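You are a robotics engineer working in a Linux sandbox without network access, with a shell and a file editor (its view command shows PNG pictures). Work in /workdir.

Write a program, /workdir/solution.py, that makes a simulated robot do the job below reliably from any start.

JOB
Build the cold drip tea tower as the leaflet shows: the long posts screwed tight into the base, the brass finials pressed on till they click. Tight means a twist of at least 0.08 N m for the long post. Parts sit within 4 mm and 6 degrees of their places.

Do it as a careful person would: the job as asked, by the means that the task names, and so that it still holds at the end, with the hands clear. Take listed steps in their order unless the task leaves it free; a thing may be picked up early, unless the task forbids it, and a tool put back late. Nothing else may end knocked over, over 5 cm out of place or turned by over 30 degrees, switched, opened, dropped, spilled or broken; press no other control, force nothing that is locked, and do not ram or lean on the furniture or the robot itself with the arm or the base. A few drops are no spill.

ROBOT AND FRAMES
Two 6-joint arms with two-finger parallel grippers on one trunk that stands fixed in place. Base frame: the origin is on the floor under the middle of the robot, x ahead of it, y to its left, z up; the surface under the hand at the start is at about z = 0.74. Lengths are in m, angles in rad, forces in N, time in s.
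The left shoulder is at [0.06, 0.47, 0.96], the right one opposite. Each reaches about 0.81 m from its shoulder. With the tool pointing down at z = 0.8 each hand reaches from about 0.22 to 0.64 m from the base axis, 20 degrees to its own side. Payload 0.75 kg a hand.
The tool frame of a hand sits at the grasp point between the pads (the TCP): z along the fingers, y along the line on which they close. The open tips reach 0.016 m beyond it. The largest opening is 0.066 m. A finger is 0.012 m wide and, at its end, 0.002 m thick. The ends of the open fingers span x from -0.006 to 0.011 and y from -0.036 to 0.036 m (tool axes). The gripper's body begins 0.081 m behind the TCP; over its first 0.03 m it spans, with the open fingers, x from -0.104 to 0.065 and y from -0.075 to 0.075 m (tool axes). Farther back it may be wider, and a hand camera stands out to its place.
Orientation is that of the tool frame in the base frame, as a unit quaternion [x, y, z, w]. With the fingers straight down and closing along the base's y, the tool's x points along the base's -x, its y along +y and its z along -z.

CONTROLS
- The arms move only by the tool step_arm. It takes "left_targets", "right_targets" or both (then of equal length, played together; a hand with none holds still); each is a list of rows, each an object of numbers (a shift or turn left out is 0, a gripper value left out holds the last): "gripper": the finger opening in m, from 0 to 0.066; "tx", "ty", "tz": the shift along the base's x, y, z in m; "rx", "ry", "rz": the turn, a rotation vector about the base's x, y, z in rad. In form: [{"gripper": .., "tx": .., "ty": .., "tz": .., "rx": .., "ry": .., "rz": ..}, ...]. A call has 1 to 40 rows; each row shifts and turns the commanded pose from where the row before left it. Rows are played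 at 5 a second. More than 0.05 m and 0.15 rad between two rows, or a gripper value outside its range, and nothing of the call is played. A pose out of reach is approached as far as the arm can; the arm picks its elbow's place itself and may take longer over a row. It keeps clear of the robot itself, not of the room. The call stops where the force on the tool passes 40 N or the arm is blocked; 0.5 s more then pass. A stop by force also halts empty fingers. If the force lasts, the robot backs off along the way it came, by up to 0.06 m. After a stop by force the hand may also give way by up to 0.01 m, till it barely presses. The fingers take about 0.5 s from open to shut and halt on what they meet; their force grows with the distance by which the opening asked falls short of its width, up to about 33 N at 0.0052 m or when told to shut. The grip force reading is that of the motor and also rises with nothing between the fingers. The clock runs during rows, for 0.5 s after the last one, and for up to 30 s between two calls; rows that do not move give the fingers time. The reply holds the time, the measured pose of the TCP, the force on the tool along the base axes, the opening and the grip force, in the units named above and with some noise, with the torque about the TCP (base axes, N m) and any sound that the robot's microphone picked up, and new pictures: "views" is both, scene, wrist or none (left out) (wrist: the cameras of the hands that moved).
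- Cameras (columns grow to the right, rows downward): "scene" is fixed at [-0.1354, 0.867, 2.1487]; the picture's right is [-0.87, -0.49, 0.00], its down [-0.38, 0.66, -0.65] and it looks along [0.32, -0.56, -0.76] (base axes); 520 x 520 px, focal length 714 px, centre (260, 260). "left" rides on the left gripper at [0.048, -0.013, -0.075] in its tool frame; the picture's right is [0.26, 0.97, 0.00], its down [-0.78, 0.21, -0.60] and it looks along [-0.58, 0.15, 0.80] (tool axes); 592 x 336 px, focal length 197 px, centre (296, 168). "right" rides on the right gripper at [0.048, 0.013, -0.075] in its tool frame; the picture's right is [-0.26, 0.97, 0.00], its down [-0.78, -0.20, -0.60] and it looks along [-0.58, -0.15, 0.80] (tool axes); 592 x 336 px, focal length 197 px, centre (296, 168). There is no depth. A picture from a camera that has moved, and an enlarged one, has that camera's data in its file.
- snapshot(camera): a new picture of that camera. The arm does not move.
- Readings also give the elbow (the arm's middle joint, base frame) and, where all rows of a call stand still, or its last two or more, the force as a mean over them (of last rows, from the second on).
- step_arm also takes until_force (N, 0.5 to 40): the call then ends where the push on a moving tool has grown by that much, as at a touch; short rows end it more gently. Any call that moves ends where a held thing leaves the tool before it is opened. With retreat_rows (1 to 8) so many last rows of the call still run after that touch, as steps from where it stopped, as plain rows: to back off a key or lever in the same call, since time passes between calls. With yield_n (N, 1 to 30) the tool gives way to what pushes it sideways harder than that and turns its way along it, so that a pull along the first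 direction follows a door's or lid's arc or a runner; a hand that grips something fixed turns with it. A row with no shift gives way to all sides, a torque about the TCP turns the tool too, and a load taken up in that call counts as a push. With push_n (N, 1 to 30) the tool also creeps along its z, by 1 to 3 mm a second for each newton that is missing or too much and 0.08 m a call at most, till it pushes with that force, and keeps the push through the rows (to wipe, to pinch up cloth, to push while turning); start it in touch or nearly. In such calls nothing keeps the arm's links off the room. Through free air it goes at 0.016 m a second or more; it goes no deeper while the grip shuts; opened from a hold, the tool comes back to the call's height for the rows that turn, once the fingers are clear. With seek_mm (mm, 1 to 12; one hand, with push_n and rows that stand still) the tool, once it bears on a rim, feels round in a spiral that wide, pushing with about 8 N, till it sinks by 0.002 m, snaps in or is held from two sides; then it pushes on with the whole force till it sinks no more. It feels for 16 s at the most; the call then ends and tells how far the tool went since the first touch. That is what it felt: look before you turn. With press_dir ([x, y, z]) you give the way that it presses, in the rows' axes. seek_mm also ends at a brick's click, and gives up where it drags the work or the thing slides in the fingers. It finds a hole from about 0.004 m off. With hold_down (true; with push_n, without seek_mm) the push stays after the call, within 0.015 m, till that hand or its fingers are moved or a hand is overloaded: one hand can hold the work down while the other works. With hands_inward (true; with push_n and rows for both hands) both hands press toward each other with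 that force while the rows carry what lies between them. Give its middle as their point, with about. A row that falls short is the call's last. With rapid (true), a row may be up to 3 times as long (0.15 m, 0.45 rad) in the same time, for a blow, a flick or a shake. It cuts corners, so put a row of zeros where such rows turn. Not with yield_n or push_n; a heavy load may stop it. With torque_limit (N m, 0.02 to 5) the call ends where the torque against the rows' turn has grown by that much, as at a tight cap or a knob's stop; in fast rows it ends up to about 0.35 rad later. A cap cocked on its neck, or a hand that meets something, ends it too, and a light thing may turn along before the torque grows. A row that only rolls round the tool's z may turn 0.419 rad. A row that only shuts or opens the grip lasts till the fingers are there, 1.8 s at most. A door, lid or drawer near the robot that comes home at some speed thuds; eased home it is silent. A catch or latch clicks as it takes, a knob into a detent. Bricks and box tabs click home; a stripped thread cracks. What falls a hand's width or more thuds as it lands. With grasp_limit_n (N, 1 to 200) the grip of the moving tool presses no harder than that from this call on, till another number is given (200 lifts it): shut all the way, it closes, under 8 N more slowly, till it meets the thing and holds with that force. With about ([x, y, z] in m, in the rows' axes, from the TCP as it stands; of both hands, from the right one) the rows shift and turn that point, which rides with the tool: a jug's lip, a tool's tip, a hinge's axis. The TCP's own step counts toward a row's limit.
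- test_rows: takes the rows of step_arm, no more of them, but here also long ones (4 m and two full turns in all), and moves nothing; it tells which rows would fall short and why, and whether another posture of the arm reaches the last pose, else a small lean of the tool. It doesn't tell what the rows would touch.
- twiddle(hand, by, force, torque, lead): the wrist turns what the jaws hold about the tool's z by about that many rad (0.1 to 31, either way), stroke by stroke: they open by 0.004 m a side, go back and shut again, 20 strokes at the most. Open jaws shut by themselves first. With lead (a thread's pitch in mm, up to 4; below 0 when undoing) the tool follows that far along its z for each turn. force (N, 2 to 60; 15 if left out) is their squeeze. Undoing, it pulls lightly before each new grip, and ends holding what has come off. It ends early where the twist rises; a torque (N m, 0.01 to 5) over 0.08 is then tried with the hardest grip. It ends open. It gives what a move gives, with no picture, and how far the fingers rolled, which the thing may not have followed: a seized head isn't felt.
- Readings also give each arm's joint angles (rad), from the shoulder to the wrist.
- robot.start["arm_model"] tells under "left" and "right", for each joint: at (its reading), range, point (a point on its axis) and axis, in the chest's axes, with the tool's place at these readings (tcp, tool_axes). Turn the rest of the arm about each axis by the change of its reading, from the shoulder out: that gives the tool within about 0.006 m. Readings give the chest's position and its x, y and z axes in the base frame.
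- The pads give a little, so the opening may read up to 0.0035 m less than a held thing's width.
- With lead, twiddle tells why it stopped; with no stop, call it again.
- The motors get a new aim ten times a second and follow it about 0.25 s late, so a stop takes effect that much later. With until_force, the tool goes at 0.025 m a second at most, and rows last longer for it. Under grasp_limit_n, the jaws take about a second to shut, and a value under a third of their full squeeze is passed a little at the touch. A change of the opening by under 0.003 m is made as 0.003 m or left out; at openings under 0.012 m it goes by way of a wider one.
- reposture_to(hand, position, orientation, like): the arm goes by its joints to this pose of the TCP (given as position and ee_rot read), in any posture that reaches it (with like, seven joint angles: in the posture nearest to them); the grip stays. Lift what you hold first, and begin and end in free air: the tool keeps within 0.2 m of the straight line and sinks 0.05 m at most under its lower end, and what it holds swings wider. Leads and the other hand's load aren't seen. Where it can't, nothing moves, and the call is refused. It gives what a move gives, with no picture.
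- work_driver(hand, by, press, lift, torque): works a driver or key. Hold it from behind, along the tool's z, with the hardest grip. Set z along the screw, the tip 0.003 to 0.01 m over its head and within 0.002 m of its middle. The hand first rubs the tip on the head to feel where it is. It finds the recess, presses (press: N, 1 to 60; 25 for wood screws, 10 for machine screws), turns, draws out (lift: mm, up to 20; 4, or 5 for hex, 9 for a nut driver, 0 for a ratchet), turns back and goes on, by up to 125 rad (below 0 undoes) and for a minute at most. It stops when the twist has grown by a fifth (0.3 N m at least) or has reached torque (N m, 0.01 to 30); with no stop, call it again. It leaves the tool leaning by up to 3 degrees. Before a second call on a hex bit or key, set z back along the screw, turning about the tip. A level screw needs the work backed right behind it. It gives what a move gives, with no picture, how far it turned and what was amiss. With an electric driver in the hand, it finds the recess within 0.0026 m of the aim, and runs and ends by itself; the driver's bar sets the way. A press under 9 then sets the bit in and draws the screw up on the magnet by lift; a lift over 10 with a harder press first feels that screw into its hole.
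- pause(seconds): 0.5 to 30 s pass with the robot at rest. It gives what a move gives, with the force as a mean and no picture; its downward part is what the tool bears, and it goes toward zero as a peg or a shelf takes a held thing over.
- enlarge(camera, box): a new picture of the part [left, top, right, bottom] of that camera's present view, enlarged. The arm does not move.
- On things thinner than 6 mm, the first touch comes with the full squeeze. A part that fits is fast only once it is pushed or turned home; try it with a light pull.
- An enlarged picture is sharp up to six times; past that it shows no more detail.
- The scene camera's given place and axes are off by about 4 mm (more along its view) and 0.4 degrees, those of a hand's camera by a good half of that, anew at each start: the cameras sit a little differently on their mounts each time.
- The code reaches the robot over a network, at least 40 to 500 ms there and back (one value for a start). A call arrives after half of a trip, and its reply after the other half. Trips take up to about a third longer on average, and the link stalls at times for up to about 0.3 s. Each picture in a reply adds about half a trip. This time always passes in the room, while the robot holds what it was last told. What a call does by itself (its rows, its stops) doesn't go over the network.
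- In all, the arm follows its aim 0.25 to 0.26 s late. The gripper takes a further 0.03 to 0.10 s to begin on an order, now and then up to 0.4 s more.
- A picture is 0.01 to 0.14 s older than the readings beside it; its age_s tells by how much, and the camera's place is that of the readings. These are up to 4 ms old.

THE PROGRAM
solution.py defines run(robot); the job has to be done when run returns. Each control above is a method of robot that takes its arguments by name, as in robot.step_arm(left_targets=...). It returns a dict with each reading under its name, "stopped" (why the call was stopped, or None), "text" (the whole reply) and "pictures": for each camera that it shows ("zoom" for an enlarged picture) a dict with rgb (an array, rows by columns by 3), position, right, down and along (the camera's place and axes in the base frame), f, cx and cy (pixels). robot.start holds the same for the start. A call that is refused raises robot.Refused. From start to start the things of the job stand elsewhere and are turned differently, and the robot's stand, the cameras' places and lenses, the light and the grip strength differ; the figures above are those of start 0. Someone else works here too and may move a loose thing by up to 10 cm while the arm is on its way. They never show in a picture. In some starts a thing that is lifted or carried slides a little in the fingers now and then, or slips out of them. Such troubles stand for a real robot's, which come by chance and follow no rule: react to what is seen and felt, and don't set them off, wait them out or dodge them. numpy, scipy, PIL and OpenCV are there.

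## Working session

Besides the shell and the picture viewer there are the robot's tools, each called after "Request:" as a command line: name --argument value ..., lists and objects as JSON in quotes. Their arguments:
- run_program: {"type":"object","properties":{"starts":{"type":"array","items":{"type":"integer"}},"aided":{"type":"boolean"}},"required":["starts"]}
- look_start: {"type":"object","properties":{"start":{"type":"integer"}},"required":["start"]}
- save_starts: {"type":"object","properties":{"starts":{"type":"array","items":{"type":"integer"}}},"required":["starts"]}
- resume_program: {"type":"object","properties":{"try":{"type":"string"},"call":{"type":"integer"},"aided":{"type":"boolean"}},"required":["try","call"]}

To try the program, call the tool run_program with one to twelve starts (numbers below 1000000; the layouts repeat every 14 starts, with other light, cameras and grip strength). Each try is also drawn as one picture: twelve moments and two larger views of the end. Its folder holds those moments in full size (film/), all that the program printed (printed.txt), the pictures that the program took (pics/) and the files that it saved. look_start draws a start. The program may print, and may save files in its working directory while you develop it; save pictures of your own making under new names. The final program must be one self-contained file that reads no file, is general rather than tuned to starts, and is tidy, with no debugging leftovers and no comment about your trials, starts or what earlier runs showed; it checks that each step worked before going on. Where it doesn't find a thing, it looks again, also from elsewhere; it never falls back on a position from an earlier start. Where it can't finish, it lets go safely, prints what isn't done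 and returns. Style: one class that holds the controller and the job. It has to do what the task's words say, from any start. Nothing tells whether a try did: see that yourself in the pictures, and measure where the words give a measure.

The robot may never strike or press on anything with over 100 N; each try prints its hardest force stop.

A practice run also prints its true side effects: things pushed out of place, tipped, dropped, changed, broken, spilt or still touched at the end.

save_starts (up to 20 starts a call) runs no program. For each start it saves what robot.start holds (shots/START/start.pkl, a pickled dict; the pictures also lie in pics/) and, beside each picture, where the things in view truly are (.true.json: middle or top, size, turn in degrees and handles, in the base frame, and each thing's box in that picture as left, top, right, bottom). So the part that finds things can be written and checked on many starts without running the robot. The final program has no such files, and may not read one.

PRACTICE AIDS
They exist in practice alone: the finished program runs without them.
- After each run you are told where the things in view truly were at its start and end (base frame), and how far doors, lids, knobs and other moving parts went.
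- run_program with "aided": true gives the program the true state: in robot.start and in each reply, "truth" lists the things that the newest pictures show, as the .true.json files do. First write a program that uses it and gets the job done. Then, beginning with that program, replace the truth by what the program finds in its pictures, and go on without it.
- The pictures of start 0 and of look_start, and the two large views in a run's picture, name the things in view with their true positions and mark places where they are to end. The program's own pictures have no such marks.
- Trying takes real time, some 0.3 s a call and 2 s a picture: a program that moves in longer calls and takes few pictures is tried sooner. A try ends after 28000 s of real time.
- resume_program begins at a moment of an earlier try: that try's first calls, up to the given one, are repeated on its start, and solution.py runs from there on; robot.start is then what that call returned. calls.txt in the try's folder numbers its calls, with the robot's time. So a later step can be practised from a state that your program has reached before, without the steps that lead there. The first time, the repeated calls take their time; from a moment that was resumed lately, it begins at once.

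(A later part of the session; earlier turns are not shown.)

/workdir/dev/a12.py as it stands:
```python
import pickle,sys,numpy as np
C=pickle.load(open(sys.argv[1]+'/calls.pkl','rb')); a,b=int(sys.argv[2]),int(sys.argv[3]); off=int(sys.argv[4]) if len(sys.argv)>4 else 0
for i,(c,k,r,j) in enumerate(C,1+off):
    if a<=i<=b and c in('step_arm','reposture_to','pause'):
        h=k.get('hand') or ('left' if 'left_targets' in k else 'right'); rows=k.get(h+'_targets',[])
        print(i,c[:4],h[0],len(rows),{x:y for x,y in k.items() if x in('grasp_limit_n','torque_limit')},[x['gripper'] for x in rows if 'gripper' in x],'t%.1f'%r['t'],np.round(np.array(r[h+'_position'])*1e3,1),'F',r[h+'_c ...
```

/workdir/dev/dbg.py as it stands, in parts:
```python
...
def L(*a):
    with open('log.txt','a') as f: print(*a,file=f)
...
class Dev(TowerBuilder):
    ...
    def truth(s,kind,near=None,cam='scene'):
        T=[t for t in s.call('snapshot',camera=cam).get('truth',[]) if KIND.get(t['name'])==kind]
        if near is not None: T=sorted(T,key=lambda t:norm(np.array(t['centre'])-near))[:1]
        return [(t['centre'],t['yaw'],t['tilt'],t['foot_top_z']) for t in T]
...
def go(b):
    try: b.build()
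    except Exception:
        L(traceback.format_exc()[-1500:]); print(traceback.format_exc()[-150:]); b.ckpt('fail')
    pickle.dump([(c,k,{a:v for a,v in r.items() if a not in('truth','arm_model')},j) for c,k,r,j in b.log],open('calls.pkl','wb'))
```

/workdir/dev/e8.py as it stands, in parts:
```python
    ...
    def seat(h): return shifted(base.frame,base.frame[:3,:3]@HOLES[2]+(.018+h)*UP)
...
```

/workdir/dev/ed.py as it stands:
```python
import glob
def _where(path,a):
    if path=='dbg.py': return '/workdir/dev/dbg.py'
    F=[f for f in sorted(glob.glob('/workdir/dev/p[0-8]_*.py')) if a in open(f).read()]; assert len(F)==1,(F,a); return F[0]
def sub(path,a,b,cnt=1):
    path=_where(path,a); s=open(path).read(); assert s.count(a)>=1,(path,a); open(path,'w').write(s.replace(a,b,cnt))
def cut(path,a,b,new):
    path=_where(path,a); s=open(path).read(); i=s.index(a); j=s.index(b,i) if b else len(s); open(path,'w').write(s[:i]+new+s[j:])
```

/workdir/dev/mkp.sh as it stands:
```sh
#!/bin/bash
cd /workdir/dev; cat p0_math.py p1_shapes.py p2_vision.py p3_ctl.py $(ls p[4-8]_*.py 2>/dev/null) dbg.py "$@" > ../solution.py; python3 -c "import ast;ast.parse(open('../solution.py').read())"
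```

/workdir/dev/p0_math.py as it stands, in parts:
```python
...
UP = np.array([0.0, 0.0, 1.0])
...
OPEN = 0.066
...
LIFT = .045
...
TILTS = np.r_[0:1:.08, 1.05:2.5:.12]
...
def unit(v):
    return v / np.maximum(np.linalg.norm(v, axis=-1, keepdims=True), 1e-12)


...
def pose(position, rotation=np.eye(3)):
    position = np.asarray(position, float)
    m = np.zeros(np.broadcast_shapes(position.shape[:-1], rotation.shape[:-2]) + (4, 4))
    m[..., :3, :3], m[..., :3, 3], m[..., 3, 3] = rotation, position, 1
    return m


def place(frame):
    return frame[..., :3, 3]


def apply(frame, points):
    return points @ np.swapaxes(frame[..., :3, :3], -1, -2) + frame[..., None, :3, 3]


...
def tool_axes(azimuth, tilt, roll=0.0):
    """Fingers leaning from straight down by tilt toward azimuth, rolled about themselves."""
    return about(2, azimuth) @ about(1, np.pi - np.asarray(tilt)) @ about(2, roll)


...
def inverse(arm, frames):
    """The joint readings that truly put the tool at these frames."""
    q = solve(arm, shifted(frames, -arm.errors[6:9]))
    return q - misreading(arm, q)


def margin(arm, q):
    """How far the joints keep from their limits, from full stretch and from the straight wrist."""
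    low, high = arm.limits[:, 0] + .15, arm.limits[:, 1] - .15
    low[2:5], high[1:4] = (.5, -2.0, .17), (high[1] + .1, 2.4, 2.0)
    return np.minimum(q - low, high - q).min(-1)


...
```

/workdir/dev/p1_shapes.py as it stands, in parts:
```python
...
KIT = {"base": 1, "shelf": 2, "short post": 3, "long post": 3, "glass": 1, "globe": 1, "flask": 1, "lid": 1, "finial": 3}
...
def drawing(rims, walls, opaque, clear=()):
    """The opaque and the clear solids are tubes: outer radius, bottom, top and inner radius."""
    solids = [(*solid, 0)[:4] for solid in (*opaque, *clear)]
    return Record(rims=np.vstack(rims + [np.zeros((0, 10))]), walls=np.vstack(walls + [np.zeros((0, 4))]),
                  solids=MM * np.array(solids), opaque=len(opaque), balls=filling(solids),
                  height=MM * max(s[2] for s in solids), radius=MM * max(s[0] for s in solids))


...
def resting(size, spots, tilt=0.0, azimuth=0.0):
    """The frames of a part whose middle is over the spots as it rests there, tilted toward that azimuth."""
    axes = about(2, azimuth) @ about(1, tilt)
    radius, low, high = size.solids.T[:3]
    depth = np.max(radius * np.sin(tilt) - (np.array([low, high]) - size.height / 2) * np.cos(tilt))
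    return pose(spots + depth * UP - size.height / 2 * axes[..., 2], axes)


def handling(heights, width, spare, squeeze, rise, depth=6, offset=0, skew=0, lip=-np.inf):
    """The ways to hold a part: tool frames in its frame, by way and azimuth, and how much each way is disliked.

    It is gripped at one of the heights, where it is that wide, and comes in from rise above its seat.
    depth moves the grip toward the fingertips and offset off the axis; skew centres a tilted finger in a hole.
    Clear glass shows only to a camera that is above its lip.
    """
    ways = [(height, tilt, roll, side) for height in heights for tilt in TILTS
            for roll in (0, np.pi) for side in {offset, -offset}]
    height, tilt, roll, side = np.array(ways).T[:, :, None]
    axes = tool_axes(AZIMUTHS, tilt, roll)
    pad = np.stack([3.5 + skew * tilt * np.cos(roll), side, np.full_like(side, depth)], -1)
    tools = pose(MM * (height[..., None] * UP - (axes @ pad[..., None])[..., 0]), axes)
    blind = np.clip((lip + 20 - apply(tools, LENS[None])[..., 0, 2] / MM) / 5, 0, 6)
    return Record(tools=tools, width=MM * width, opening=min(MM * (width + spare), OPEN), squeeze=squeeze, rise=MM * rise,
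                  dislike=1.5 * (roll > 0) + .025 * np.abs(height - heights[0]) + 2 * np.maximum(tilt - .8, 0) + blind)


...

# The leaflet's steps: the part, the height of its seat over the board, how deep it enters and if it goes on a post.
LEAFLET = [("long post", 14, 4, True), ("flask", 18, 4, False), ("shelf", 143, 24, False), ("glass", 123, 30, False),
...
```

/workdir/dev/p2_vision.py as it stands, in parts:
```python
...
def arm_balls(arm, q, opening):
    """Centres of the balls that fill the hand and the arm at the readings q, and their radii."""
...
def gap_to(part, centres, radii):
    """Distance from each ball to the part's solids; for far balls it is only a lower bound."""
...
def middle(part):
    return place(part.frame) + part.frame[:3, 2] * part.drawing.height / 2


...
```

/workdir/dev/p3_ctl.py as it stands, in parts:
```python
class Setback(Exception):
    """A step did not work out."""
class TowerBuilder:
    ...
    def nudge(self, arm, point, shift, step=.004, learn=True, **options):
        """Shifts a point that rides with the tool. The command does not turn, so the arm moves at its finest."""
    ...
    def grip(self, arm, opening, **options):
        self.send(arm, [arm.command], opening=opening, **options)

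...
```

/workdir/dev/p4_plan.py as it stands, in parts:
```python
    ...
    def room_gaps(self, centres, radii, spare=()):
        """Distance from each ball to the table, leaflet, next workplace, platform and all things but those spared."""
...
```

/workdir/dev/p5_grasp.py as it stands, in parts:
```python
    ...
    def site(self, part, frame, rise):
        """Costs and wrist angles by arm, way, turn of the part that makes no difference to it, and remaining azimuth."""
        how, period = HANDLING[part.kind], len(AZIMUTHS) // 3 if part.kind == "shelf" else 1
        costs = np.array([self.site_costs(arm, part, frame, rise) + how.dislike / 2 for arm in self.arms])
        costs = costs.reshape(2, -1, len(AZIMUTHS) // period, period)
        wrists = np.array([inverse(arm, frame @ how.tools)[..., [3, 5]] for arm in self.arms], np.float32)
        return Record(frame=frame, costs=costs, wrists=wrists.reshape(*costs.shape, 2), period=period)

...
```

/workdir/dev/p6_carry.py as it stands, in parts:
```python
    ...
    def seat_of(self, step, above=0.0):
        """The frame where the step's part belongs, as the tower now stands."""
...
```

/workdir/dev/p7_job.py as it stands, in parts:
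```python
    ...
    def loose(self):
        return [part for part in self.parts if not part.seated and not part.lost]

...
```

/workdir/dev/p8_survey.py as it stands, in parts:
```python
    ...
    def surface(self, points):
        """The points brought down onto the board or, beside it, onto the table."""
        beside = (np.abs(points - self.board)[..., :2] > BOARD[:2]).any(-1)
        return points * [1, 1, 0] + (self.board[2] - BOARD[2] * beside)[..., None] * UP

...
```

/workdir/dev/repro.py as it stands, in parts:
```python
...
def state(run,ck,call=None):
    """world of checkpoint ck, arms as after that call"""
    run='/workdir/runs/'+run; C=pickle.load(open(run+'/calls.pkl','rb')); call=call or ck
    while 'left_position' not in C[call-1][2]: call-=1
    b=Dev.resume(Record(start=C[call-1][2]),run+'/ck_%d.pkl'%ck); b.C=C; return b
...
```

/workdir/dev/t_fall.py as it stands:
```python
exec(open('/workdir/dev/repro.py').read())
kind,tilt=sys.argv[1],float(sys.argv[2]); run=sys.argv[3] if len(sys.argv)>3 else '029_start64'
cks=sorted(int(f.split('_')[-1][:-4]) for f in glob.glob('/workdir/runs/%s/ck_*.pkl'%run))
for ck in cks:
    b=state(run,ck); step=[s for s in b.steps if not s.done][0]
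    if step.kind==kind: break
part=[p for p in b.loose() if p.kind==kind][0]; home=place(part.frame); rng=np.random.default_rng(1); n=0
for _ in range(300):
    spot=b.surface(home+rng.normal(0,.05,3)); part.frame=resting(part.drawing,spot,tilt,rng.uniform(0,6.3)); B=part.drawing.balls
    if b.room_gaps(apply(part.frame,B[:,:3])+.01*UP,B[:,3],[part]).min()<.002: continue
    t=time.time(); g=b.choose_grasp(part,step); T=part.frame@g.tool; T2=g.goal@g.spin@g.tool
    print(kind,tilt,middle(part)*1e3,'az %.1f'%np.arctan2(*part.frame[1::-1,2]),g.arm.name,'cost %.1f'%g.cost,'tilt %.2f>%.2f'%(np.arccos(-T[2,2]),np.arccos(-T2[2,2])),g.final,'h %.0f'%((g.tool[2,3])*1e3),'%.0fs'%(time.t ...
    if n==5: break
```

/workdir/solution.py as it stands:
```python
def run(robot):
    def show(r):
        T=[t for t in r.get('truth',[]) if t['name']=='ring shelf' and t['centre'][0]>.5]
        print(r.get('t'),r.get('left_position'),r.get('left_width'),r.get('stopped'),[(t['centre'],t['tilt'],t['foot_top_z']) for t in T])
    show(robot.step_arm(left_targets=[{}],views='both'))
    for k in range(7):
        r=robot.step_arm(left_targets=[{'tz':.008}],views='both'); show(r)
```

```bash
cd /workdir; python3 - <<'E'
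import sys; sys.path.insert(0,'/workdir/dev')
from ed import *
cut('','def handling(heights','# The leaflet\'s steps','''def handling(grips, width, spare, squeeze, rise, offset=0, skew=0, lip=-np.inf):
    """The ways to hold a part: tool frames in its frame, by way and azimuth, and how much each way is disliked.

    A grip is a height at which the part is that wide, and how far toward the fingertips it is held there; the first is best.
    The part comes in from rise above its seat. offset moves the grip off the axis; skew centres a tilted finger in a hole.
    Clear glass shows only to a camera that is above its lip.
    """
    ways = [(*grip, tilt, roll, side) for grip in grips for tilt in TILTS for roll in (0, np.pi) for side in {offset, -offset}]
    height, depth, tilt, roll, side = np.array(ways).T[:, :, None]
    axes = tool_axes(AZIMUTHS, tilt, roll)
    pad = np.stack([3.5 + skew * tilt * np.cos(roll), side, depth], -1)
    tools = pose(MM * (height[..., None] * UP - (axes @ pad[..., None])[..., 0]), axes)
    blind = np.clip((lip + 20 - apply(tools, LENS[None])[..., 0, 2] / MM) / 5, 0, 6)
    dislike = 1.5 * (roll > 0) + .025 * np.abs(height - height[0]) + .5 * (depth - depth[0]) + 2 * np.maximum(tilt - .8, 0)
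    return Record(tools=tools, width=MM * width, opening=min(MM * (width + spare), OPEN), squeeze=squeeze, rise=MM * rise,
                  dislike=dislike + blind)


HANDLING = {
    "long post": handling([(68, 6), (85, 6), (105, 6), (95, 11)], 18.8, 16, 200, 35),
    "short post": handling([(55, 6), (70, 6), (65, 11)], 18.8, 16, 200, 40),
    "shelf": handling([(5, 8), (11, 8)], 55, 12, 200, 50, offset=53.5, skew=8),
    "flask": handling([(76, 8), (82, 8), (88, 8)], 44, 16, 20, 170, lip=90),
    "glass": handling([(55, 3), (62, 3)], 54, 12, 20, 60),
    "globe": handling([(117, 6)], 48, 18, 25, 60, lip=126),
    "finial": handling([(16, 10), (7, 10)], 23, 14, 200, 35),
    "lid": handling([(25.5, 10)], 19, 16, 15, 35),
}

''')
E
export OMP_NUM_THREADS=1 OPENBLAS_NUM_THREADS=1; timeout 280 python3 dev/t_fall.py "long post" 1.5708;  timeout 280 python3 dev/t_fall.py "short post" 1.5708
```

```text
long post 1.5708 [ 477.8 -251.5  759.4] az 1.7 left cost inf tilt 1.57>0.00 True h 74 1s
long post 1.5708 [ 659.1 -158.1  759.4] az 1.7 left cost inf tilt 1.57>0.00 True h 74 1s
long post 1.5708 [ 560.6 -202.1  759.4] az 1.5 left cost inf tilt 1.57>0.00 True h 74 1s
long post 1.5708 [ 648.4 -123.9  759.4] az -1.5 left cost inf tilt 1.57>0.00 True h 74 1s
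long post 1.5708 [ 557.1 -152.3  759.4] az 1.8 left cost inf tilt 1.57>0.00 True h 74 1s
short post 1.5708 [535.6 -46.4 759.4] az -0.3 left cost inf tilt 1.57>0.00 True h 61 0s
short post 1.5708 [536.5 -72.7 759.4] az -2.9 left cost inf tilt 1.57>0.00 True h 61 0s
short post 1.5708 [481.5 -95.6 759.4] az 2.9 right cost 10.0 tilt 0.77>0.80 False h 75 18s
short post 1.5708 [ 518.7 -101.2  759.4] az -0.1 left cost inf tilt 1.57>0.00 True h 61 0s
short post 1.5708 [ 382.7 -181.9  759.4] az 1.7 left cost inf tilt 1.57>0.00 True h 61 1s
```

```bash
cd /workdir; cat > dev/t_fall2.py <<'E'
exec(open('/workdir/dev/repro.py').read())
kind,tilt=sys.argv[1],float(sys.argv[2]); run='029_start64'
cks=sorted(int(f.split('_')[-1][:-4]) for f in glob.glob('/workdir/runs/%s/ck_*.pkl'%run))
for ck in cks:
    b=state(run,ck); step=[s for s in b.steps if not s.done][0]
    if step.kind==kind: break
part=[p for p in b.loose() if p.kind==kind][0]; home=place(part.frame); rng=np.random.default_rng(1); n=0
end=b.site(part,b.seat_of(step),HANDLING[kind].rise); nw=2*len(TILTS)
print('tilts',TILTS); print('end',end.costs.min((2,3))[:,-nw:].reshape(2,-1,2).min(2))
for _ in range(300):
    spot=b.surface(home+rng.normal(0,.07,3)); part.frame=resting(part.drawing,spot,tilt,rng.uniform(0,6.3)); B=part.drawing.balls
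    if b.room_gaps(apply(part.frame,B[:,:3])+.01*UP,B[:,3],[part]).min()<.002: continue
    s=b.site(part,part.frame,LIFT); print(middle(part)*1e3,s.costs.min((2,3))[:,-nw:].reshape(2,-1,2).min(2))
    T=part.frame@HANDLING[kind].tools[-nw:][2*17,:]; k=T[:,2,2].argmin(); arm=b.right; q=inverse(arm,T[k]); c,r=arm_balls(arm,q,HANDLING[kind].opening); g=b.room_gaps(c,r,[part]); print('  vertical',T[k,2,2],margin(arm,q),g.argmin(),g.min()*1e3,c[g.argmin()]*1e3,gap_to(part,c,r).min()*1e3)
    n+=1
    if n==5: break
E
python3 dev/t_fall2.py "long post" 1.5708
```

```text
tilts [0.  0.1 0.2 0.2 0.3 0.4 0.5 0.6 0.6 0.7 0.8 0.9 1.  1.1 1.2 1.3 1.4 1.5 1.6 1.8 1.9 2.  2.1 2.2 2.4 2.5]
end [[inf inf inf inf 2.  1.8 1.8 1.8 1.8 1.8 1.8 1.8 1.9 2.  2.2 2.3 2.6 2.8 3.3 inf inf inf inf inf inf inf]
 [inf inf inf inf inf inf inf inf inf 2.1 1.9 2.  2.1 2.2 2.3 2.6 3.9 inf inf inf inf inf inf inf inf inf]]
[ 677.4 -158.5  749.4] [[inf inf inf inf inf inf inf inf inf inf inf inf inf inf inf inf inf inf inf inf inf inf inf inf inf inf]
 [inf inf inf inf inf inf inf inf inf inf inf inf inf inf inf inf inf inf inf inf inf inf inf inf inf inf]]
  vertical -0.9991677954530239 -0.3059591198663256 37 -9.032558092697316 [ 616.4 -175.9  757. ] 44.102998411667954
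[ 662.4 -110.6  759.4] [[inf inf inf inf inf inf inf inf inf inf inf inf inf inf inf inf inf inf inf inf inf inf inf inf inf inf]
 [inf inf inf inf inf inf inf inf inf inf inf inf inf inf inf inf inf inf inf inf inf inf inf inf inf inf]]
  vertical -0.9991677954530239 -0.30598729952096115 84 -7.158715299461835 [ 606.4 -248.   877.9] 37.55810390115714
[538.8 -29.1 759.4] [[inf inf inf inf inf inf inf inf inf inf inf inf inf inf inf inf inf inf inf inf inf inf inf inf inf inf]
 [inf inf inf inf inf inf inf inf inf inf inf inf inf inf inf inf inf inf inf inf inf inf inf inf inf inf]]
  vertical -0.9991677954530239 -0.3060086271636845 26 -19.375882333858726 [517.7 -86.5 824.3] 6.636704903380623
[ 636.7 -329.1  759.4] [[inf inf inf inf inf inf inf inf inf inf inf inf inf inf inf inf inf inf inf inf inf inf inf inf inf inf]
 [inf inf inf inf inf inf inf inf inf inf inf inf inf inf inf inf inf inf 4.3 3.5 3.6 3.9 4.3 8.  inf inf]]
  vertical -0.9991677954530239 -0.3059375517325333 85 -2.9362329484426235 [ 719.9 -261.9  866.2] 3.678531694802649
[ 651.2 -148.9  759.4] [[inf inf inf inf inf inf inf inf inf inf inf inf inf inf inf inf inf inf inf inf inf inf inf inf inf inf]
 [inf inf inf inf inf inf inf inf inf inf inf inf inf inf inf inf inf inf inf inf inf inf inf inf inf inf]]
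  vertical -0.9991677954530239 -0.30595249411197933 73 -9.043542966143438 [ 522.1 -153.   863.5] 31.963029707940237
```

```bash
cd /workdir; grep -B8 -A8 "SETBACK 194" runs/024_start0/log.txt | cut -c1-170; python3 dev/a12.py runs/024_start0 190 196 | cut -c1-170;  python3 dev/a12.py runs/029_start63 1146 1150 | cut -c1-170; python3 dev/a12.py runs/029_start66 750 754 | cut -c1-170; grep -A4 "SETBACK 1149" runs/029_start63/log.txt | cut -c1-170;  grep -B5 "SETBACK 753" runs/029_start66/log.txt | cut -c1-170
```

```text
   160 t373 long post 107 0.93 [ 25.1   0.4 -20.   -2.   -6.2 -62.2] F [-4.1 -1.6  0.3] w34.6
!! SETBACK 162 t382 long post the post is not between the fingers
   173 t404 long post 105 0.95 [  0.    0.4 -30.   -1.7  -6.  -62.9] F [ 3.2  1.  -0.4] w34.9
!! SETBACK 175 t412 long post the post is not between the fingers
   187 t437 long post 109 0.96 [  0.    0.3 -30.   -1.6  -5.3 -83.5] F [-4.3 -1.5  0.3] w34.6
   189 t444 long post 109 0.96 [ 5.2 -7.9 -1.3 80. ] F [ 0.2 -5.9 -0.6] w14.8
   192 t451 long post 101 0.51 [   2.8    1.9    0.     5.9  -11.9 -152. ] F [2.  1.  0.1] w34.6
  [194 step_arm] stopped in row 7 (right hand): the held thing left the tool; the commanded pose is now the measured one ['stopped in row 7 (right hand): the held thing l
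!! SETBACK 194 t456 long post the right arm was stopped in row 7 (right hand): the held thing left the tool; the commanded pose is now the measured one
   205 t476 long post 111 0.94 [  0.   -0.5  10.    2.4  -5.1 -56.1] F [-2.9 -0.8  0.5] w34.9
   207 t485 long post 111 0.94 [ -0.6   0.7   0.  100. ] F [-1.8 -4.7  1.9] w18.0
   210 t491 long post 106 0.99 [  2.8   0.5  30.    2.8  -5.  -47. ] F [-3.2 -2.   0.8] w34.9
   212 t499 long post 106 0.99 [ 3.5 -3.5 -0.7 20. ] F [-1.4 -5.3  1.2] w18.0
   truth  long post [([0.505, -0.099, 0.838], 145.0, 0, [0.759, 0.917])] est mid [502.6 -95.9 836.9] z0 757.9 lean [ 2.8 -0.6]
   truth  base [([0.439, -0.096, 0.761], -93.0, 0, [0.75, 0.772])] est mid [436.3 -92.6 760.8] z0 749.8 lean [ 3.1 -1.6]
CKPT 217 long post True cpu 55 wall 648 t 504.4
== plan long post : long post [ 564.3 -377.3  756.6] right cost 0.3 tilt 0.56>0.56 cpu 12.7 t504 final
190 step r 25 {} [0.0348] t450.2 [ 506.  -100.3  830.2] F [-3.5, -2.0, 0.6] T [0.03, 0.02, -0.05] w 0.0346 0.0 
191 repo r 0 {} [] t451.1 [ 507.  -100.5  831.2] F [2.0, 1.0, 0.1] T [0.02, -0.01, 0.0] w 0.0346 0.1 
193 step r 4 {} [] t452.7 [ 509.4 -108.6  837.8] F [3.1, 1.6, -1.0] T [-0.01, 0.0, -0.02] w 0.0346 0.1 
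194 step r 23 {'grasp_limit_n': 12} [0.0] t456.2 [ 510.4 -113.8  834. ] F [-0.2, -1.5, -0.6] T [0.03, -0.03, 0.01] w 0.0 1.4 stopped in row 7 (right hand): the held thing
195 repo l 0 {} [] t457.2 [ 243.   507.7 1145.4] F [-0.7, 0.5, 0.0] T [-0.04, 0.07, -0.01] w 0.0659 0.1 
196 repo r 0 {} [] t458.1 [ 510.2 -113.9  834. ] F [-0.7, -0.2, 0.2] T [0.02, 0.0, 0.0] w 0.0 1.3 
1146 step r 6 {} [] t1762.8 [ 452.7 -343.7  869.1] F [3.3, 2.1, -1.1] T [-0.02, 0.06, -0.02] w 0.066 0.2 
1147 step r 5 {} [] t1764.4 [ 455.  -355.2  864.6] F [1.6, 2.2, -0.6] T [-0.04, 0.07, -0.01] w 0.066 0.1 
1148 step r 1 {'grasp_limit_n': 25} [0.0] t1765.8 [ 454.6 -355.6  865.2] F [2.1, 2.0, 0.3] T [0.04, 0.07, -0.05] w 0.0469 24.2 
1149 step r 8 {} [] t1767.6 [ 453.6 -356.7  905.3] F [1.3, 0.6, -1.8] T [0.03, -0.03, -0.02] w 0.023 0.1 stopped in row 7 (right hand): the held thing left the tool; the 
1150 repo l 0 {} [] t1768.4 [ 434.6   27.  1074.8] F [-2.3, 1.8, -1.5] T [-0.06, -0.03, 0.03] w 0.0375 0.1 
750 step l 2 {} [] t1440.8 [467.   96.2 773.1] F [0.6, -1.5, 0.8] T [0.01, 0.02, -0.02] w 0.0371 0.0 
751 step l 1 {'grasp_limit_n': 200} [0.0] t1441.9 [466.6  96.7 772.7] F [1.5, -0.4, 3.7] T [0.05, -0.11, 0.03] w 0.022 30.9 
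752 step l 8 {} [] t1444.3 [466.4  97.5 816.5] F [1.8, -1.1, -2.7] T [-0.02, 0.01, -0.04] w 0.022 31.4 
753 step l 29 {} [] t1446.3 [473.9  70.  875.9] F [-1.0, -0.1, -1.3] T [0.03, -0.04, 0.04] w 0.0 24.5 stopped in row 5 (left hand): the held thing left the tool; the comm
754 repo l 0 {} [] t1447.3 [475.5  70.6 875.1] F [0.8, -0.7, -0.4] T [0.0, -0.01, -0.01] w 0.0 24.6 
!! SETBACK 1149 t1768 globe the right arm was stopped in row 7 (right hand): the held thing left the tool; the commanded pose is now the measured one
!  search 1165 t1796 ['globe']
   found globe (array([ 456.3, -351.7,  805.2]), array([   0.,    0., 1000.])) 1175 t1841
== plan globe : globe [ 456.3 -351.7  742.2] right cost 3.0 tilt 1.05>1.05 cpu 0.5 t1841 final
   1179 t1853 globe 90 1.00 [ 0.5 -1.5 -2.6 -0.7  1.1  0.1] F [-0.2  0.8 -0.8] w66.0
== plan finial : finial [463.2  89.3 749.1] left cost 1.4 tilt 0.96>0.96 cpu 5.7 t1418 final
   744 t1433 finial 38 0.82 [ 2.8 -0.8  0.7  0.2 -0.5 -0. ] F [ 0.   0.4 -0.5] w65.9
   746 t1435 finial 37 0.89 [-0.3  0.2  0.5  0.1 -0.5 -0. ] F [-0.3  0.3  0. ] w65.9
   750 t1441 finial 37 0.89 [-0.7 -0.1  1.7 -3.  14.   2.2] F [ 0.6 -1.5  0.8] w37.1
  [753 step_arm] stopped in row 5 (left hand): the held thing left the tool; the commanded pose is now the measured one ['stopped in row 5 (left hand): the held thing lef
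!! SETBACK 753 t1446 finial the left arm was stopped in row 5 (left hand): the held thing left the tool; the commanded pose is now the measured one
```

```bash
cd /workdir; cat > dev/e16.py <<'E'
class Drop(Dev):
    def take(s,grasp):
        super().take(grasp); kind=grasp.part.kind; arm=grasp.arm
        if not hasattr(s,'inject'):
            r=np.random.default_rng(int(abs(s.robot.start['left_position'][0])*1e4)+int(abs(s.robot.start['right_position'][1])*1e7))
            odds={'long post':.25,'flask':.4,'shelf':.15,'glass':.4,'short post':.4,'finial':.4,'globe':.4,'lid':.4}
            s.inject={k:(r.integers(3) if KIT[k]==3 else 0,r.random()<.5) for k,p in odds.items() if r.random()<p}; L('! inject',s.inject)
        if kind in s.inject:
            n,far=s.inject.pop(kind)
            if n: s.inject[kind]=(n-1,far); return
            if far: s.nudge(arm,place(arm.frame),.02*UP+.012*unit((s.board-place(arm.frame))*[1,1,0]),step=.007)
            s.grip(arm,arm.width+.006 if kind!='shelf' else OPEN); s.grip(arm,HANDLING[kind].opening); s.nudge(arm,place(arm.frame),.03*UP,step=.007); s.grip(arm,0)
            L('! dropped',kind,far,place(grasp.origin)*1e3,s.truth(kind,place(grasp.origin)),s.truth(kind,place(grasp.origin),arm.name))
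            raise Setback('injected drop')
def run(robot): go(Drop(robot))
E
bash dev/mkp.sh e16.py; python3 -c "
import subprocess
exec(open('solution.py').read()); print('ok')"
```

```text
ok
```

Request:
run_program --starts '[70,71,72,73,74,76,77,79,80,83]' --aided true

```text
start 70: the program ran to its end; ended at 2137 s after 1077 calls; force stops 0; side effects: none; picture: runs/032_start70/film.png
truly, at the start (base frame, m): ring shelf middle [0.52, 0.215, 0.767], turned -90.0 degrees; ring shelf middle [0.34, 0.115, 0.767], turned -90.0 degrees; short post middle [0.47, -0.24, 0.802], turned -90.0 degrees; short post middle [0.47, -0.31, 0.802], turned -90.0 degrees; short post middle [0.47, -0.38, 0.802], turned -90.0 degrees; tea flask middle [0.469, -0.464, 0.795], turned -35.0 degrees; leaf glass middle [0.328, -0.265, 0.786], turned -173.0 degrees; water globe middle [0.35, -0.44, 0.817], turned -90.0 degrees; globe lid middle [0.595, 0.084, 0.765], turned 177.0 degrees; long post middle [0.565, -0.24, 0.836], turned 90.0 degrees; brass finial middle [0.473, 0.082, 0.763], turned -36.0 degrees; long post middle [0.565, -0.31, 0.836], turned 90.0 degrees; brass finial middle [0.406, 0.268, 0.763], turned -88.0 degrees; long post middle [0.565, -0.38, 0.836], turned 90.0 degrees; brass finial middle [0.287, -0.035, 0.763], turned 144.0 degrees; tower base middle [0.435, -0.09, 0.761], turned -90.0 degrees
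truly, at the end (base frame, m): ring shelf middle [0.432, -0.092, 0.993], turned -92.0 degrees; ring shelf middle [0.431, -0.092, 0.898], turned -92.0 degrees; short post middle [0.396, -0.147, 0.956], turned -82.0 degrees; short post middle [0.498, -0.094, 0.956], turned -42.0 degrees; short post middle [0.4, -0.033, 0.956], turned -11.0 degrees; tea flask middle [0.432, -0.091, 0.813], turned 12.0 degrees; leaf glass middle [0.429, -0.091, 0.909], turned 148.0 degrees; water globe middle [0.431, -0.093, 1.025], turned -123.0 degrees; globe lid middle [0.431, -0.093, 1.096], turned 146.0 degrees; long post middle [0.4, -0.033, 0.838], turned 121.0 degrees; brass finial middle [0.4, -0.033, 1.011], turned -18.0 degrees; long post middle [0.497, -0.094, 0.838], turned 104.0 degrees; brass finial middle [0.498, -0.094, 1.011], turned -31.0 degrees; long post middle [0.396, -0.147, 0.838], turned 109.0 degrees; brass finial middle [0.396, -0.147, 1.011], turned 112.0 degrees
Setback: injected drop.
Setback: the finial is not where it was.
The tower is built.

start 71: the program ran to its end; ended at 2663 s after 1277 calls; force stops 0; side effects: none; picture: runs/032_start71/film.png
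truly, at the start (base frame, m): ring shelf middle [0.52, 0.315, 0.767], turned -90.0 degrees; ring shelf middle [0.34, 0.215, 0.767], turned -90.0 degrees; short post middle [0.47, -0.14, 0.802], turned -90.0 degrees; short post middle [0.47, -0.21, 0.802], turned -90.0 degrees; short post middle [0.47, -0.28, 0.802], turned -90.0 degrees; tea flask middle [0.32, -0.198, 0.795], turned 7.0 degrees; leaf glass middle [0.485, -0.367, 0.786], turned -18.0 degrees; water globe middle [0.35, -0.34, 0.817], turned -90.0 degrees; globe lid middle [0.298, 0.071, 0.765], turned 71.0 degrees; long post middle [0.565, -0.14, 0.836], turned 90.0 degrees; brass finial middle [0.456, 0.199, 0.763], turned 82.0 degrees; long post middle [0.565, -0.21, 0.836], turned 90.0 degrees; brass finial middle [0.406, 0.335, 0.763], turned 83.0 degrees; long post middle [0.565, -0.28, 0.836], turned 90.0 degrees; brass finial middle [0.514, 0.15, 0.763], turned -148.0 degrees; tower base middle [0.435, 0.01, 0.761], turned -90.0 degrees
truly, at the end (base frame, m): ring shelf middle [0.433, 0.009, 0.898], turned -90.0 degrees; ring shelf middle [0.433, 0.007, 0.993], turned 30.0 degrees; short post middle [0.499, 0.008, 0.956], turned -51.0 degrees; short post middle [0.4, 0.065, 0.956], turned -18.0 degrees; tea flask middle [0.433, 0.01, 0.813], turned 11.0 degrees; leaf glass middle [0.433, 0.01, 0.909], turned 38.0 degrees; water globe middle [0.432, 0.007, 1.025], turned 0.0 degrees; globe lid middle [0.431, 0.007, 1.096], turned 100.0 degrees; brass finial middle [0.399, -0.049, 1.011], turned 114.0 degrees; long post middle [0.4, 0.066, 0.838], turned 100.0 degrees; long post middle [0.499, 0.008, 0.838], turned 91.0 degrees; brass finial middle [0.4, 0.065, 1.011], turned -166.0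 degrees
Setback: injected drop.
Setback: the flask is not where it was.
Setback: injected drop.
Setback: injected drop.
Setback: the left arm was stopped in row 7 (left hand): the held thing left the tool; the commanded pose is now the measured one.
The tower is built.

start 72: the program ran to its end; ended at 2952 s after 1465 calls; force stops 0; side effects: none; picture: runs/032_start72/film.png
truly, at the start (base frame, m): ring shelf middle [0.57, 0.315, 0.767], turned -90.0 degrees; ring shelf middle [0.39, 0.215, 0.767], turned -90.0 degrees; short post middle [0.52, -0.14, 0.802], turned -90.0 degrees; short post middle [0.52, -0.21, 0.802], turned -90.0 degrees; short post middle [0.52, -0.28, 0.802], turned -90.0 degrees; tea flask middle [0.358, -0.16, 0.795], turned -166.0 degrees; leaf glass middle [0.517, -0.36, 0.786], turned 86.0 degrees; water globe middle [0.344, -0.413, 0.803], turned -109.0 degrees; globe lid middle [0.625, -0.03, 0.765], turned -90.0 degrees; long post middle [0.615, -0.14, 0.836], turned 90.0 degrees; brass finial middle [0.35, 0.053, 0.763], turned 49.0 degrees; long post middle [0.615, -0.21, 0.836], turned 90.0 degrees; brass finial middle [0.666, 0.165, 0.763], turned 161.0 degrees; long post middle [0.615, -0.28, 0.836], turned 90.0 degrees; brass finial middle [0.51, 0.148, 0.763], turned -174.0 degrees; tower base middle [0.485, 0.01, 0.761], turned -90.0 degrees
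truly, at the end (base frame, m): ring shelf middle [0.48, 0.009, 0.898], turned -92.0 degrees; ring shelf middle [0.48, 0.007, 0.993], turned 27.0 degrees; short post middle [0.446, -0.048, 0.956], turned -85.0 degrees; short post middle [0.547, 0.005, 0.956], turned -44.0 degrees; short post middle [0.45, 0.066, 0.956], turned -22.0 degrees; tea flask middle [0.482, 0.008, 0.813], turned -109.0 degrees; leaf glass middle [0.481, 0.01, 0.909], turned 84.0 degrees; water globe middle [0.48, 0.006, 1.025], turned -150.0 degrees; globe lid middle [0.479, 0.005, 1.096], turned 176.0 degrees; long post middle [0.445, -0.048, 0.838], turned 125.0 degrees; brass finial middle [0.446, -0.048, 1.011], turned 37.0 degrees; long post middle [0.45, 0.066, 0.838], turned 115.0 degrees; brass finial middle [0.547, 0.005, 1.011], turned 127.0 degrees; long post middle [0.546, 0.005, 0.838], turned 87.0 degrees; brass finial middle [0.45, 0.066, 1.011], turned 174.0 degrees
Setback: the left arm was stopped in row 2 (left hand): the held thing left the tool; the commanded pose is now the measured one.
Setback: no shelf is to be found.
Setback: the shelf is not where it was.
Setback: injected drop.
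The tower is built.

start 73: the program ran to its end; ended at 4839 s after 1931 calls; force stops 0; side effects: none; picture: runs/032_start73/film.png
truly, at the start (base frame, m): ring shelf middle [0.57, 0.315, 0.767], turned -90.0 degrees; ring shelf middle [0.39, 0.215, 0.767], turned -90.0 degrees; short post middle [0.52, -0.14, 0.802], turned -90.0 degrees; short post middle [0.52, -0.21, 0.802], turned -90.0 degrees; short post middle [0.52, -0.28, 0.802], turned -90.0 degrees; tea flask middle [0.335, -0.013, 0.795], turned -65.0 degrees; leaf glass middle [0.583, -0.387, 0.786], turned 34.0 degrees; water globe middle [0.423, -0.21, 0.813], turned -170.0 degrees; globe lid middle [0.625, -0.03, 0.765], turned -90.0 degrees; long post middle [0.615, -0.14, 0.836], turned 90.0 degrees; brass finial middle [0.443, 0.329, 0.763], turned 5.0 degrees; long post middle [0.615, -0.21, 0.836], turned 90.0 degrees; brass finial middle [0.549, 0.145, 0.763], turned 26.0 degrees; long post middle [0.615, -0.28, 0.836], turned 90.0 degrees; brass finial middle [0.369, 0.089, 0.763], turned -168.0 degrees; tower base middle [0.485, 0.01, 0.761], turned -90.0 degrees
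truly, at the end (base frame, m): ring shelf middle [0.485, 0.01, 0.898], turned -90.0 degrees; ring shelf middle [0.486, 0.01, 0.993], turned -90.0 degrees; short post middle [0.453, 0.068, 0.956], turned -98.0 degrees; short post middle [0.551, 0.01, 0.956], turned -18.0 degrees; tea flask middle [0.486, 0.01, 0.813], turned -24.0 degrees; leaf glass middle [0.487, 0.01, 0.909], turned 84.0 degrees; water globe middle [0.339, -0.195, 0.792], turned 124.0 degrees; long post middle [0.453, -0.047, 0.838], turned 111.0 degrees; brass finial middle [0.453, 0.068, 1.011], turned 26.0 degrees; long post middle [0.453, 0.067, 0.838], turned 106.0 degrees; brass finial middle [0.551, 0.01, 1.011], turned 46.0 degrees; long post middle [0.552, 0.01, 0.838], turned 97.0 degrees; brass finial middle [0.452, -0.047, 1.011], turned 163.0 degrees
Setback: injected drop.
Setback: injected drop.
Setback: no way is found to bring the short post to its place.
Setback: the short post does not go in.
Setback: injected drop.
Setback: injected drop.
Setback: no way is found to bring the globe to its place.
Setback: no way is found to bring the globe to its place.
Setback: no way is found to bring the globe to its place.
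Setback: no way is found to bring the globe to its place.
Setback: no way is found to bring the globe to its place.
Setback: no way is found to bring the globe to its place.
Setback: no way is found to bring the globe to its place.
Setback: no way is found to bring the globe to its place.
Not done: globe, lid.

start 74: the program ran to its end; ended at 2803 s after 1330 calls; force stops 0; side effects: none; picture: runs/032_start74/film.png
truly, at the start (base frame, m): ring shelf middle [0.57, 0.215, 0.767], turned -90.0 degrees; ring shelf middle [0.39, 0.115, 0.767], turned -90.0 degrees; short post middle [0.52, -0.24, 0.802], turned -90.0 degrees; short post middle [0.52, -0.31, 0.802], turned -90.0 degrees; short post middle [0.52, -0.38, 0.802], turned -90.0 degrees; tea flask middle [0.335, -0.141, 0.795], turned 163.0 degrees; leaf glass middle [0.44, -0.354, 0.786], turned 24.0 degrees; water globe middle [0.328, -0.466, 0.813], turned 81.0 degrees; globe lid middle [0.538, 0.078, 0.765], turned -56.0 degrees; long post middle [0.615, -0.24, 0.836], turned 90.0 degrees; brass finial middle [0.656, 0.104, 0.763], turned -57.0 degrees; long post middle [0.615, -0.31, 0.836], turned 90.0 degrees; brass finial middle [0.359, -0.019, 0.763], turned 45.0 degrees; long post middle [0.615, -0.38, 0.836], turned 90.0 degrees; brass finial middle [0.656, -0.34, 0.763], turned 95.0 degrees; tower base middle [0.485, -0.09, 0.761], turned -90.0 degrees
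truly, at the end (base frame, m): ring shelf middle [0.485, -0.092, 0.898], turned -92.0 degrees; ring shelf middle [0.485, -0.092, 0.993], turned -91.0 degrees; short post middle [0.451, -0.148, 0.956], turned -68.0 degrees; short post middle [0.453, -0.034, 0.956], turned -74.0 degrees; short post middle [0.551, -0.093, 0.956], turned -98.0 degrees; tea flask middle [0.485, -0.091, 0.813], turned 139.0 degrees; leaf glass middle [0.487, -0.093, 0.909], turned 92.0 degrees; water globe middle [0.484, -0.091, 1.025], turned 59.0 degrees; globe lid middle [0.484, -0.091, 1.096], turned -37.0 degrees; long post middle [0.551, -0.094, 0.838], turned 102.0 degrees; brass finial middle [0.453, -0.034, 1.011], turned -78.0 degrees; long post middle [0.45, -0.148, 0.838], turned 13.0 degrees; brass finial middle [0.551, -0.093, 1.011], turned 67.0 degrees; long post middle [0.453, -0.034, 0.838], turned 127.0 degrees; brass finial middle [0.451, -0.148, 1.011], turned 129.0 degrees
Setback: injected drop.
Setback: injected drop.
Setback: the right arm was stopped in row 5 (right hand): the held thing left the tool; the commanded pose is now the measured one.
Setback: the globe is not where it was.
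Setback: injected drop.
The tower is built.

start 76: the program ran to its end; ended at 2935 s after 1371 calls; force stops 0; side effects: none; picture: runs/032_start76/film.png
truly, at the start (base frame, m): ring shelf middle [0.52, 0.315, 0.767], turned -90.0 degrees; ring shelf middle [0.34, 0.215, 0.767], turned -90.0 degrees; short post middle [0.47, -0.14, 0.802], turned -90.0 degrees; short post middle [0.47, -0.21, 0.802], turned -90.0 degrees; short post middle [0.47, -0.28, 0.802], turned -90.0 degrees; tea flask middle [0.298, -0.155, 0.795], turned -57.0 degrees; leaf glass middle [0.479, -0.359, 0.786], turned 92.0 degrees; water globe middle [0.285, -0.414, 0.803], turned 63.0 degrees; globe lid middle [0.513, 0.175, 0.765], turned 132.0 degrees; long post middle [0.565, -0.14, 0.836], turned 90.0 degrees; brass finial middle [0.585, 0.163, 0.763], turned 54.0 degrees; long post middle [0.565, -0.21, 0.836], turned 90.0 degrees; brass finial middle [0.58, 0.115, 0.763], turned 90.0 degrees; long post middle [0.565, -0.28, 0.836], turned 90.0 degrees; brass finial middle [0.58, 0.055, 0.763], turned 90.0 degrees; tower base middle [0.435, 0.01, 0.761], turned -90.0 degrees
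truly, at the end (base frame, m): ring shelf middle [0.432, 0.006, 0.898], turned -90.0 degrees; ring shelf middle [0.433, 0.005, 0.993], turned 31.0 degrees; short post middle [0.4, -0.051, 0.956], turned -78.0 degrees; short post middle [0.399, 0.064, 0.956], turned -90.0 degrees; short post middle [0.499, 0.007, 0.956], turned -109.0 degrees; tea flask middle [0.433, 0.007, 0.813], turned -38.0 degrees; leaf glass middle [0.43, 0.006, 0.909], turned 153.0 degrees; water globe middle [0.432, 0.007, 1.025], turned -167.0 degrees; globe lid middle [0.431, 0.007, 1.096], turned 152.0 degrees; long post middle [0.4, -0.051, 0.838], turned 168.0 degrees; brass finial middle [0.4, -0.051, 1.011], turned 43.0 degrees; long post middle [0.399, 0.064, 0.838], turned 96.0 degrees; brass finial middle [0.399, 0.063, 1.011], turned 71.0 degrees; long post middle [0.499, 0.007, 0.838], turned 99.0 degrees; brass finial middle [0.499, 0.007, 1.011], turned 101.0 degrees
Setback: injected drop.
Setback: no way is found to bring the long post to its place.
Setback: no way is found to bring the long post to its place.
Setback: injected drop.
Setback: the flask is not where it was.
Setback: injected drop.
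Setback: injected drop.
The tower is built.

start 77: the program ran to its end; ended at 7808 s after 2679 calls; force stops 0; side effects: none; picture: runs/032_start77/film.png
truly, at the start (base frame, m): ring shelf middle [0.57, 0.365, 0.767], turned -90.0 degrees; ring shelf middle [0.39, 0.265, 0.767], turned -90.0 degrees; short post middle [0.52, -0.09, 0.802], turned -90.0 degrees; short post middle [0.52, -0.16, 0.802], turned -90.0 degrees; short post middle [0.52, -0.23, 0.802], turned -90.0 degrees; tea flask middle [0.38, -0.09, 0.795], turned -90.0 degrees; leaf glass middle [0.311, 0.079, 0.786], turned 178.0 degrees; water globe middle [0.452, -0.357, 0.803], turned -178.0 degrees; globe lid middle [0.625, 0.02, 0.765], turned -90.0 degrees; long post middle [0.615, -0.09, 0.836], turned 90.0 degrees; brass finial middle [0.554, 0.22, 0.763], turned -157.0 degrees; long post middle [0.615, -0.16, 0.836], turned 90.0 degrees; brass finial middle [0.63, 0.165, 0.763], turned 90.0 degrees; long post middle [0.615, -0.23, 0.836], turned 90.0 degrees; brass finial middle [0.606, 0.253, 0.763], turned -97.0 degrees; wiper cage middle [0.52, -0.75, 0.775], turned -90.0 degrees
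truly, at the end (base frame, m): ring shelf middle [0.482, 0.061, 0.898], turned -86.0 degrees; ring shelf middle [0.481, 0.062, 0.993], turned -86.0 degrees; short post middle [0.445, 0.117, 0.956], turned -98.0 degrees; short post middle [0.547, 0.066, 0.956], turned -55.0 degrees; short post middle [0.453, 0.002, 0.956], turned -46.0 degrees; tea flask middle [0.483, 0.062, 0.813], turned -65.0 degrees; leaf glass middle [0.481, 0.061, 0.909], turned 152.0 degrees; water globe middle [0.483, 0.061, 1.025], turned -73.0 degrees; globe lid middle [0.612, 0.099, 0.765], turned -93.0 degrees; long post middle [0.548, 0.066, 0.839], turned -4.0 degrees; brass finial middle [0.445, 0.117, 1.011], turned 173.0 degrees; long post middle [0.452, 0.002, 0.838], turned 120.0 degrees; brass finial middle [0.452, 0.002, 1.011], turned 75.0 degrees; long post middle [0.445, 0.117, 0.838], turned 87.0 degrees; brass finial middle [0.547, 0.066, 1.012], turned -106.0 degrees
Setback: the lid is not where it was.
Setback: injected drop.
Setback: injected drop.
Setback: injected drop.
Setback: no lid is to be found.
Setback: no lid is to be found.
Setback: no lid is to be found.
Setback: no lid is to be found.
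Setback: no lid is to be found.
Setback: no lid is to be found.
Setback: no lid is to be found.
Setback: no lid is to be found.
Not done: lid.

start 79: the program ran to its end; ended at 1222 s after 549 calls; force stops 0; side effects: none; picture: runs/032_start79/film.png
truly, at the start (base frame, m): ring shelf middle [0.57, 0.365, 0.767], turned -90.0 degrees; ring shelf middle [0.39, 0.265, 0.767], turned -90.0 degrees; short post middle [0.52, -0.09, 0.802], turned -90.0 degrees; short post middle [0.52, -0.16, 0.802], turned -90.0 degrees; short post middle [0.52, -0.23, 0.802], turned -90.0 degrees; tea flask middle [0.32, -0.16, 0.795], turned 176.0 degrees; leaf glass middle [0.595, -0.328, 0.786], turned -42.0 degrees; water globe middle [0.45, -0.341, 0.813], turned -163.0 degrees; globe lid middle [0.321, 0.043, 0.765], turned -4.0 degrees; long post middle [0.615, -0.09, 0.836], turned 90.0 degrees; brass finial middle [0.701, 0.207, 0.751], turned -125.0 degrees; long post middle [0.615, -0.16, 0.836], turned 90.0 degrees; brass finial middle [0.454, 0.423, 0.763], turned 55.0 degrees; long post middle [0.615, -0.23, 0.836], turned 90.0 degrees; brass finial middle [0.63, 0.105, 0.763], turned 90.0 degrees; tower base middle [0.485, 0.06, 0.761], turned -90.0 degrees
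truly, at the end (base frame, m): ring shelf middle [0.57, 0.364, 0.767], turned -90.0 degrees; ring shelf middle [0.39, 0.264, 0.767], turned -90.0 degrees; short post middle [0.52, -0.091, 0.802], turned -90.0 degrees; short post middle [0.52, -0.161, 0.802], turned -90.0 degrees; short post middle [0.52, -0.231, 0.802], turned -90.0 degrees; tea flask middle [0.32, -0.161, 0.795], turned 176.0 degrees; leaf glass middle [0.594, -0.329, 0.786], turned -42.0 degrees; water globe middle [0.449, -0.342, 0.813], turned -163.0 degrees; globe lid middle [0.321, 0.042, 0.765], turned -4.0 degrees; long post middle [0.666, 0.003, 0.759], turned -45.0 degrees; brass finial middle [0.701, 0.207, 0.751], turned -125.0 degrees; long post middle [0.448, 0.114, 0.838], turned 78.0 degrees; brass finial middle [0.454, 0.422, 0.763], turned 55.0 degrees; long post middle [0.548, 0.059, 0.838], turned 87.0 degrees; brass finial middle [0.63, 0.104, 0.763], turned 90.0 degrees; drip tower board middle [0.485, 0.059, 0.765], turned -90.0 degrees
Setback: injected drop.
Setback: no way is found to bring the long post to its place.
Setback: no way is found to bring the long post to its place.
solution.py:872: RuntimeWarning: overflow encountered in matmul
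  slide = np.clip(0, to_joints @ move + low, to_joints @ move + high)
solution.py:873: RuntimeWarning: invalid value encountered in matmul
  move = move + .5 * (shift * k / rows - to_point @ slide)
  r = _umath_linalg.det(a, signature=signature)
.py", line 172, in _raise_linalgerror_svd_nonconvergence
    raise LinAlgError("SVD did not converge")
numpy.linalg.LinAlgError: SVD did not converge

start 80: the program ran to its end; ended at 6191 s after 1858 calls; force stops 0; side effects: none; picture: runs/032_start80/film.png
truly, at the start (base frame, m): ring shelf middle [0.52, 0.215, 0.767], turned -90.0 degrees; ring shelf middle [0.34, 0.115, 0.767], turned -90.0 degrees; short post middle [0.47, -0.24, 0.802], turned -90.0 degrees; short post middle [0.47, -0.31, 0.802], turned -90.0 degrees; short post middle [0.47, -0.38, 0.802], turned -90.0 degrees; tea flask middle [0.33, -0.24, 0.795], turned -90.0 degrees; leaf glass middle [0.534, -0.491, 0.786], turned 83.0 degrees; water globe middle [0.347, -0.352, 0.813], turned 107.0 degrees; globe lid middle [0.277, -0.158, 0.765], turned -95.0 degrees; long post middle [0.565, -0.24, 0.836], turned 90.0 degrees; brass finial middle [0.384, 0.264, 0.763], turned 22.0 degrees; long post middle [0.565, -0.31, 0.836], turned 90.0 degrees; brass finial middle [0.463, 0.086, 0.763], turned -17.0 degrees; long post middle [0.565, -0.38, 0.836], turned 90.0 degrees; brass finial middle [0.505, 0.089, 0.763], turned 6.0 degrees; tower base middle [0.435, -0.09, 0.761], turned -90.0 degrees
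truly, at the end (base frame, m): ring shelf middle [0.436, -0.099, 1.007], turned -97.0 degrees; ring shelf middle [0.431, -0.093, 0.898], turned -92.0 degrees; short post middle [0.398, -0.036, 0.956], turned -81.0 degrees; short post middle [0.499, -0.095, 0.956], turned -86.0 degrees; tea flask middle [0.431, -0.093, 0.813], turned -21.0 degrees; leaf glass middle [0.433, -0.093, 0.909], turned 122.0 degrees; water globe middle [0.346, -0.352, 0.813], turned 107.0 degrees; globe lid middle [0.276, -0.158, 0.765], turned -95.0 degrees; long post middle [0.497, -0.095, 0.838], turned 117.0 degrees; brass finial middle [0.383, 0.264, 0.763], turned 22.0 degrees; long post middle [0.399, -0.036, 0.838], turned 125.0 degrees; brass finial middle [0.462, 0.086, 0.763], turned -17.0 degrees
Setback: injected drop.
Setback: the left arm was stopped in row 4 (left hand): the held thing left the tool; the commanded pose is now the measured one.
Setback: no shelf is to be found.
Setback: no shelf is to be found.
Setback: no shelf is to be found.
Setback: no shelf is to be found.
Setback: no shelf is to be found.
Setback: no shelf is to be found.
Setback: no shelf is to be found.
Setback: no shelf is to be found.
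Not done: shelf, finial, finial, finial, globe, lid.

start 83: the program ran to its end; ended at 2595 s after 1238 calls; force stops 0; side effects: none; picture: runs/032_start83/film.png
truly, at the start (base frame, m): ring shelf middle [0.52, 0.315, 0.767], turned -90.0 degrees; ring shelf middle [0.34, 0.215, 0.767], turned -90.0 degrees; short post middle [0.47, -0.14, 0.802], turned -90.0 degrees; short post middle [0.47, -0.21, 0.802], turned -90.0 degrees; short post middle [0.47, -0.28, 0.802], turned -90.0 degrees; tea flask middle [0.29, -0.184, 0.795], turned 18.0 degrees; leaf glass middle [0.641, -0.351, 0.781], turned -121.0 degrees; water globe middle [0.448, -0.391, 0.813], turned -139.0 degrees; globe lid middle [0.497, 0.181, 0.765], turned -90.0 degrees; long post middle [0.565, -0.14, 0.836], turned 90.0 degrees; brass finial middle [0.618, 0.183, 0.763], turned -7.0 degrees; long post middle [0.565, -0.21, 0.836], turned 90.0 degrees; brass finial middle [0.58, 0.115, 0.763], turned 90.0 degrees; long post middle [0.565, -0.28, 0.836], turned 90.0 degrees; brass finial middle [0.324, -0.023, 0.763], turned -136.0 degrees; tower base middle [0.435, 0.01, 0.761], turned -90.0 degrees
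truly, at the end (base frame, m): ring shelf middle [0.432, 0.01, 0.898], turned -90.0 degrees; ring shelf middle [0.432, 0.011, 0.993], turned 29.0 degrees; short post middle [0.399, 0.068, 0.956], turned -80.0 degrees; short post middle [0.498, 0.01, 0.956], turned -41.0 degrees; tea flask middle [0.431, 0.011, 0.813], turned -34.0 degrees; leaf glass middle [0.433, 0.01, 0.909], turned -61.0 degrees; water globe middle [0.433, 0.01, 1.025], turned -40.0 degrees; globe lid middle [0.432, 0.01, 1.096], turned -94.0 degrees; long post middle [0.498, 0.01, 0.838], turned 125.0 degrees; brass finial middle [0.399, 0.068, 1.011], turned -40.0 degrees; long post middle [0.4, 0.068, 0.838], turned 149.0 degrees; brass finial middle [0.498, 0.01, 1.011], turned 98.0 degrees; long post middle [0.399, -0.046, 0.838], turned 121.0 degrees; brass finial middle [0.399, -0.046, 1.011], turned 174.0 degrees
Setback: injected drop.
Setback: the right arm was stopped in row 5 (right hand): the held thing left the tool; the commanded pose is now the measured one.
Setback: injected drop.
Setback: injected drop.
The tower is built.
```

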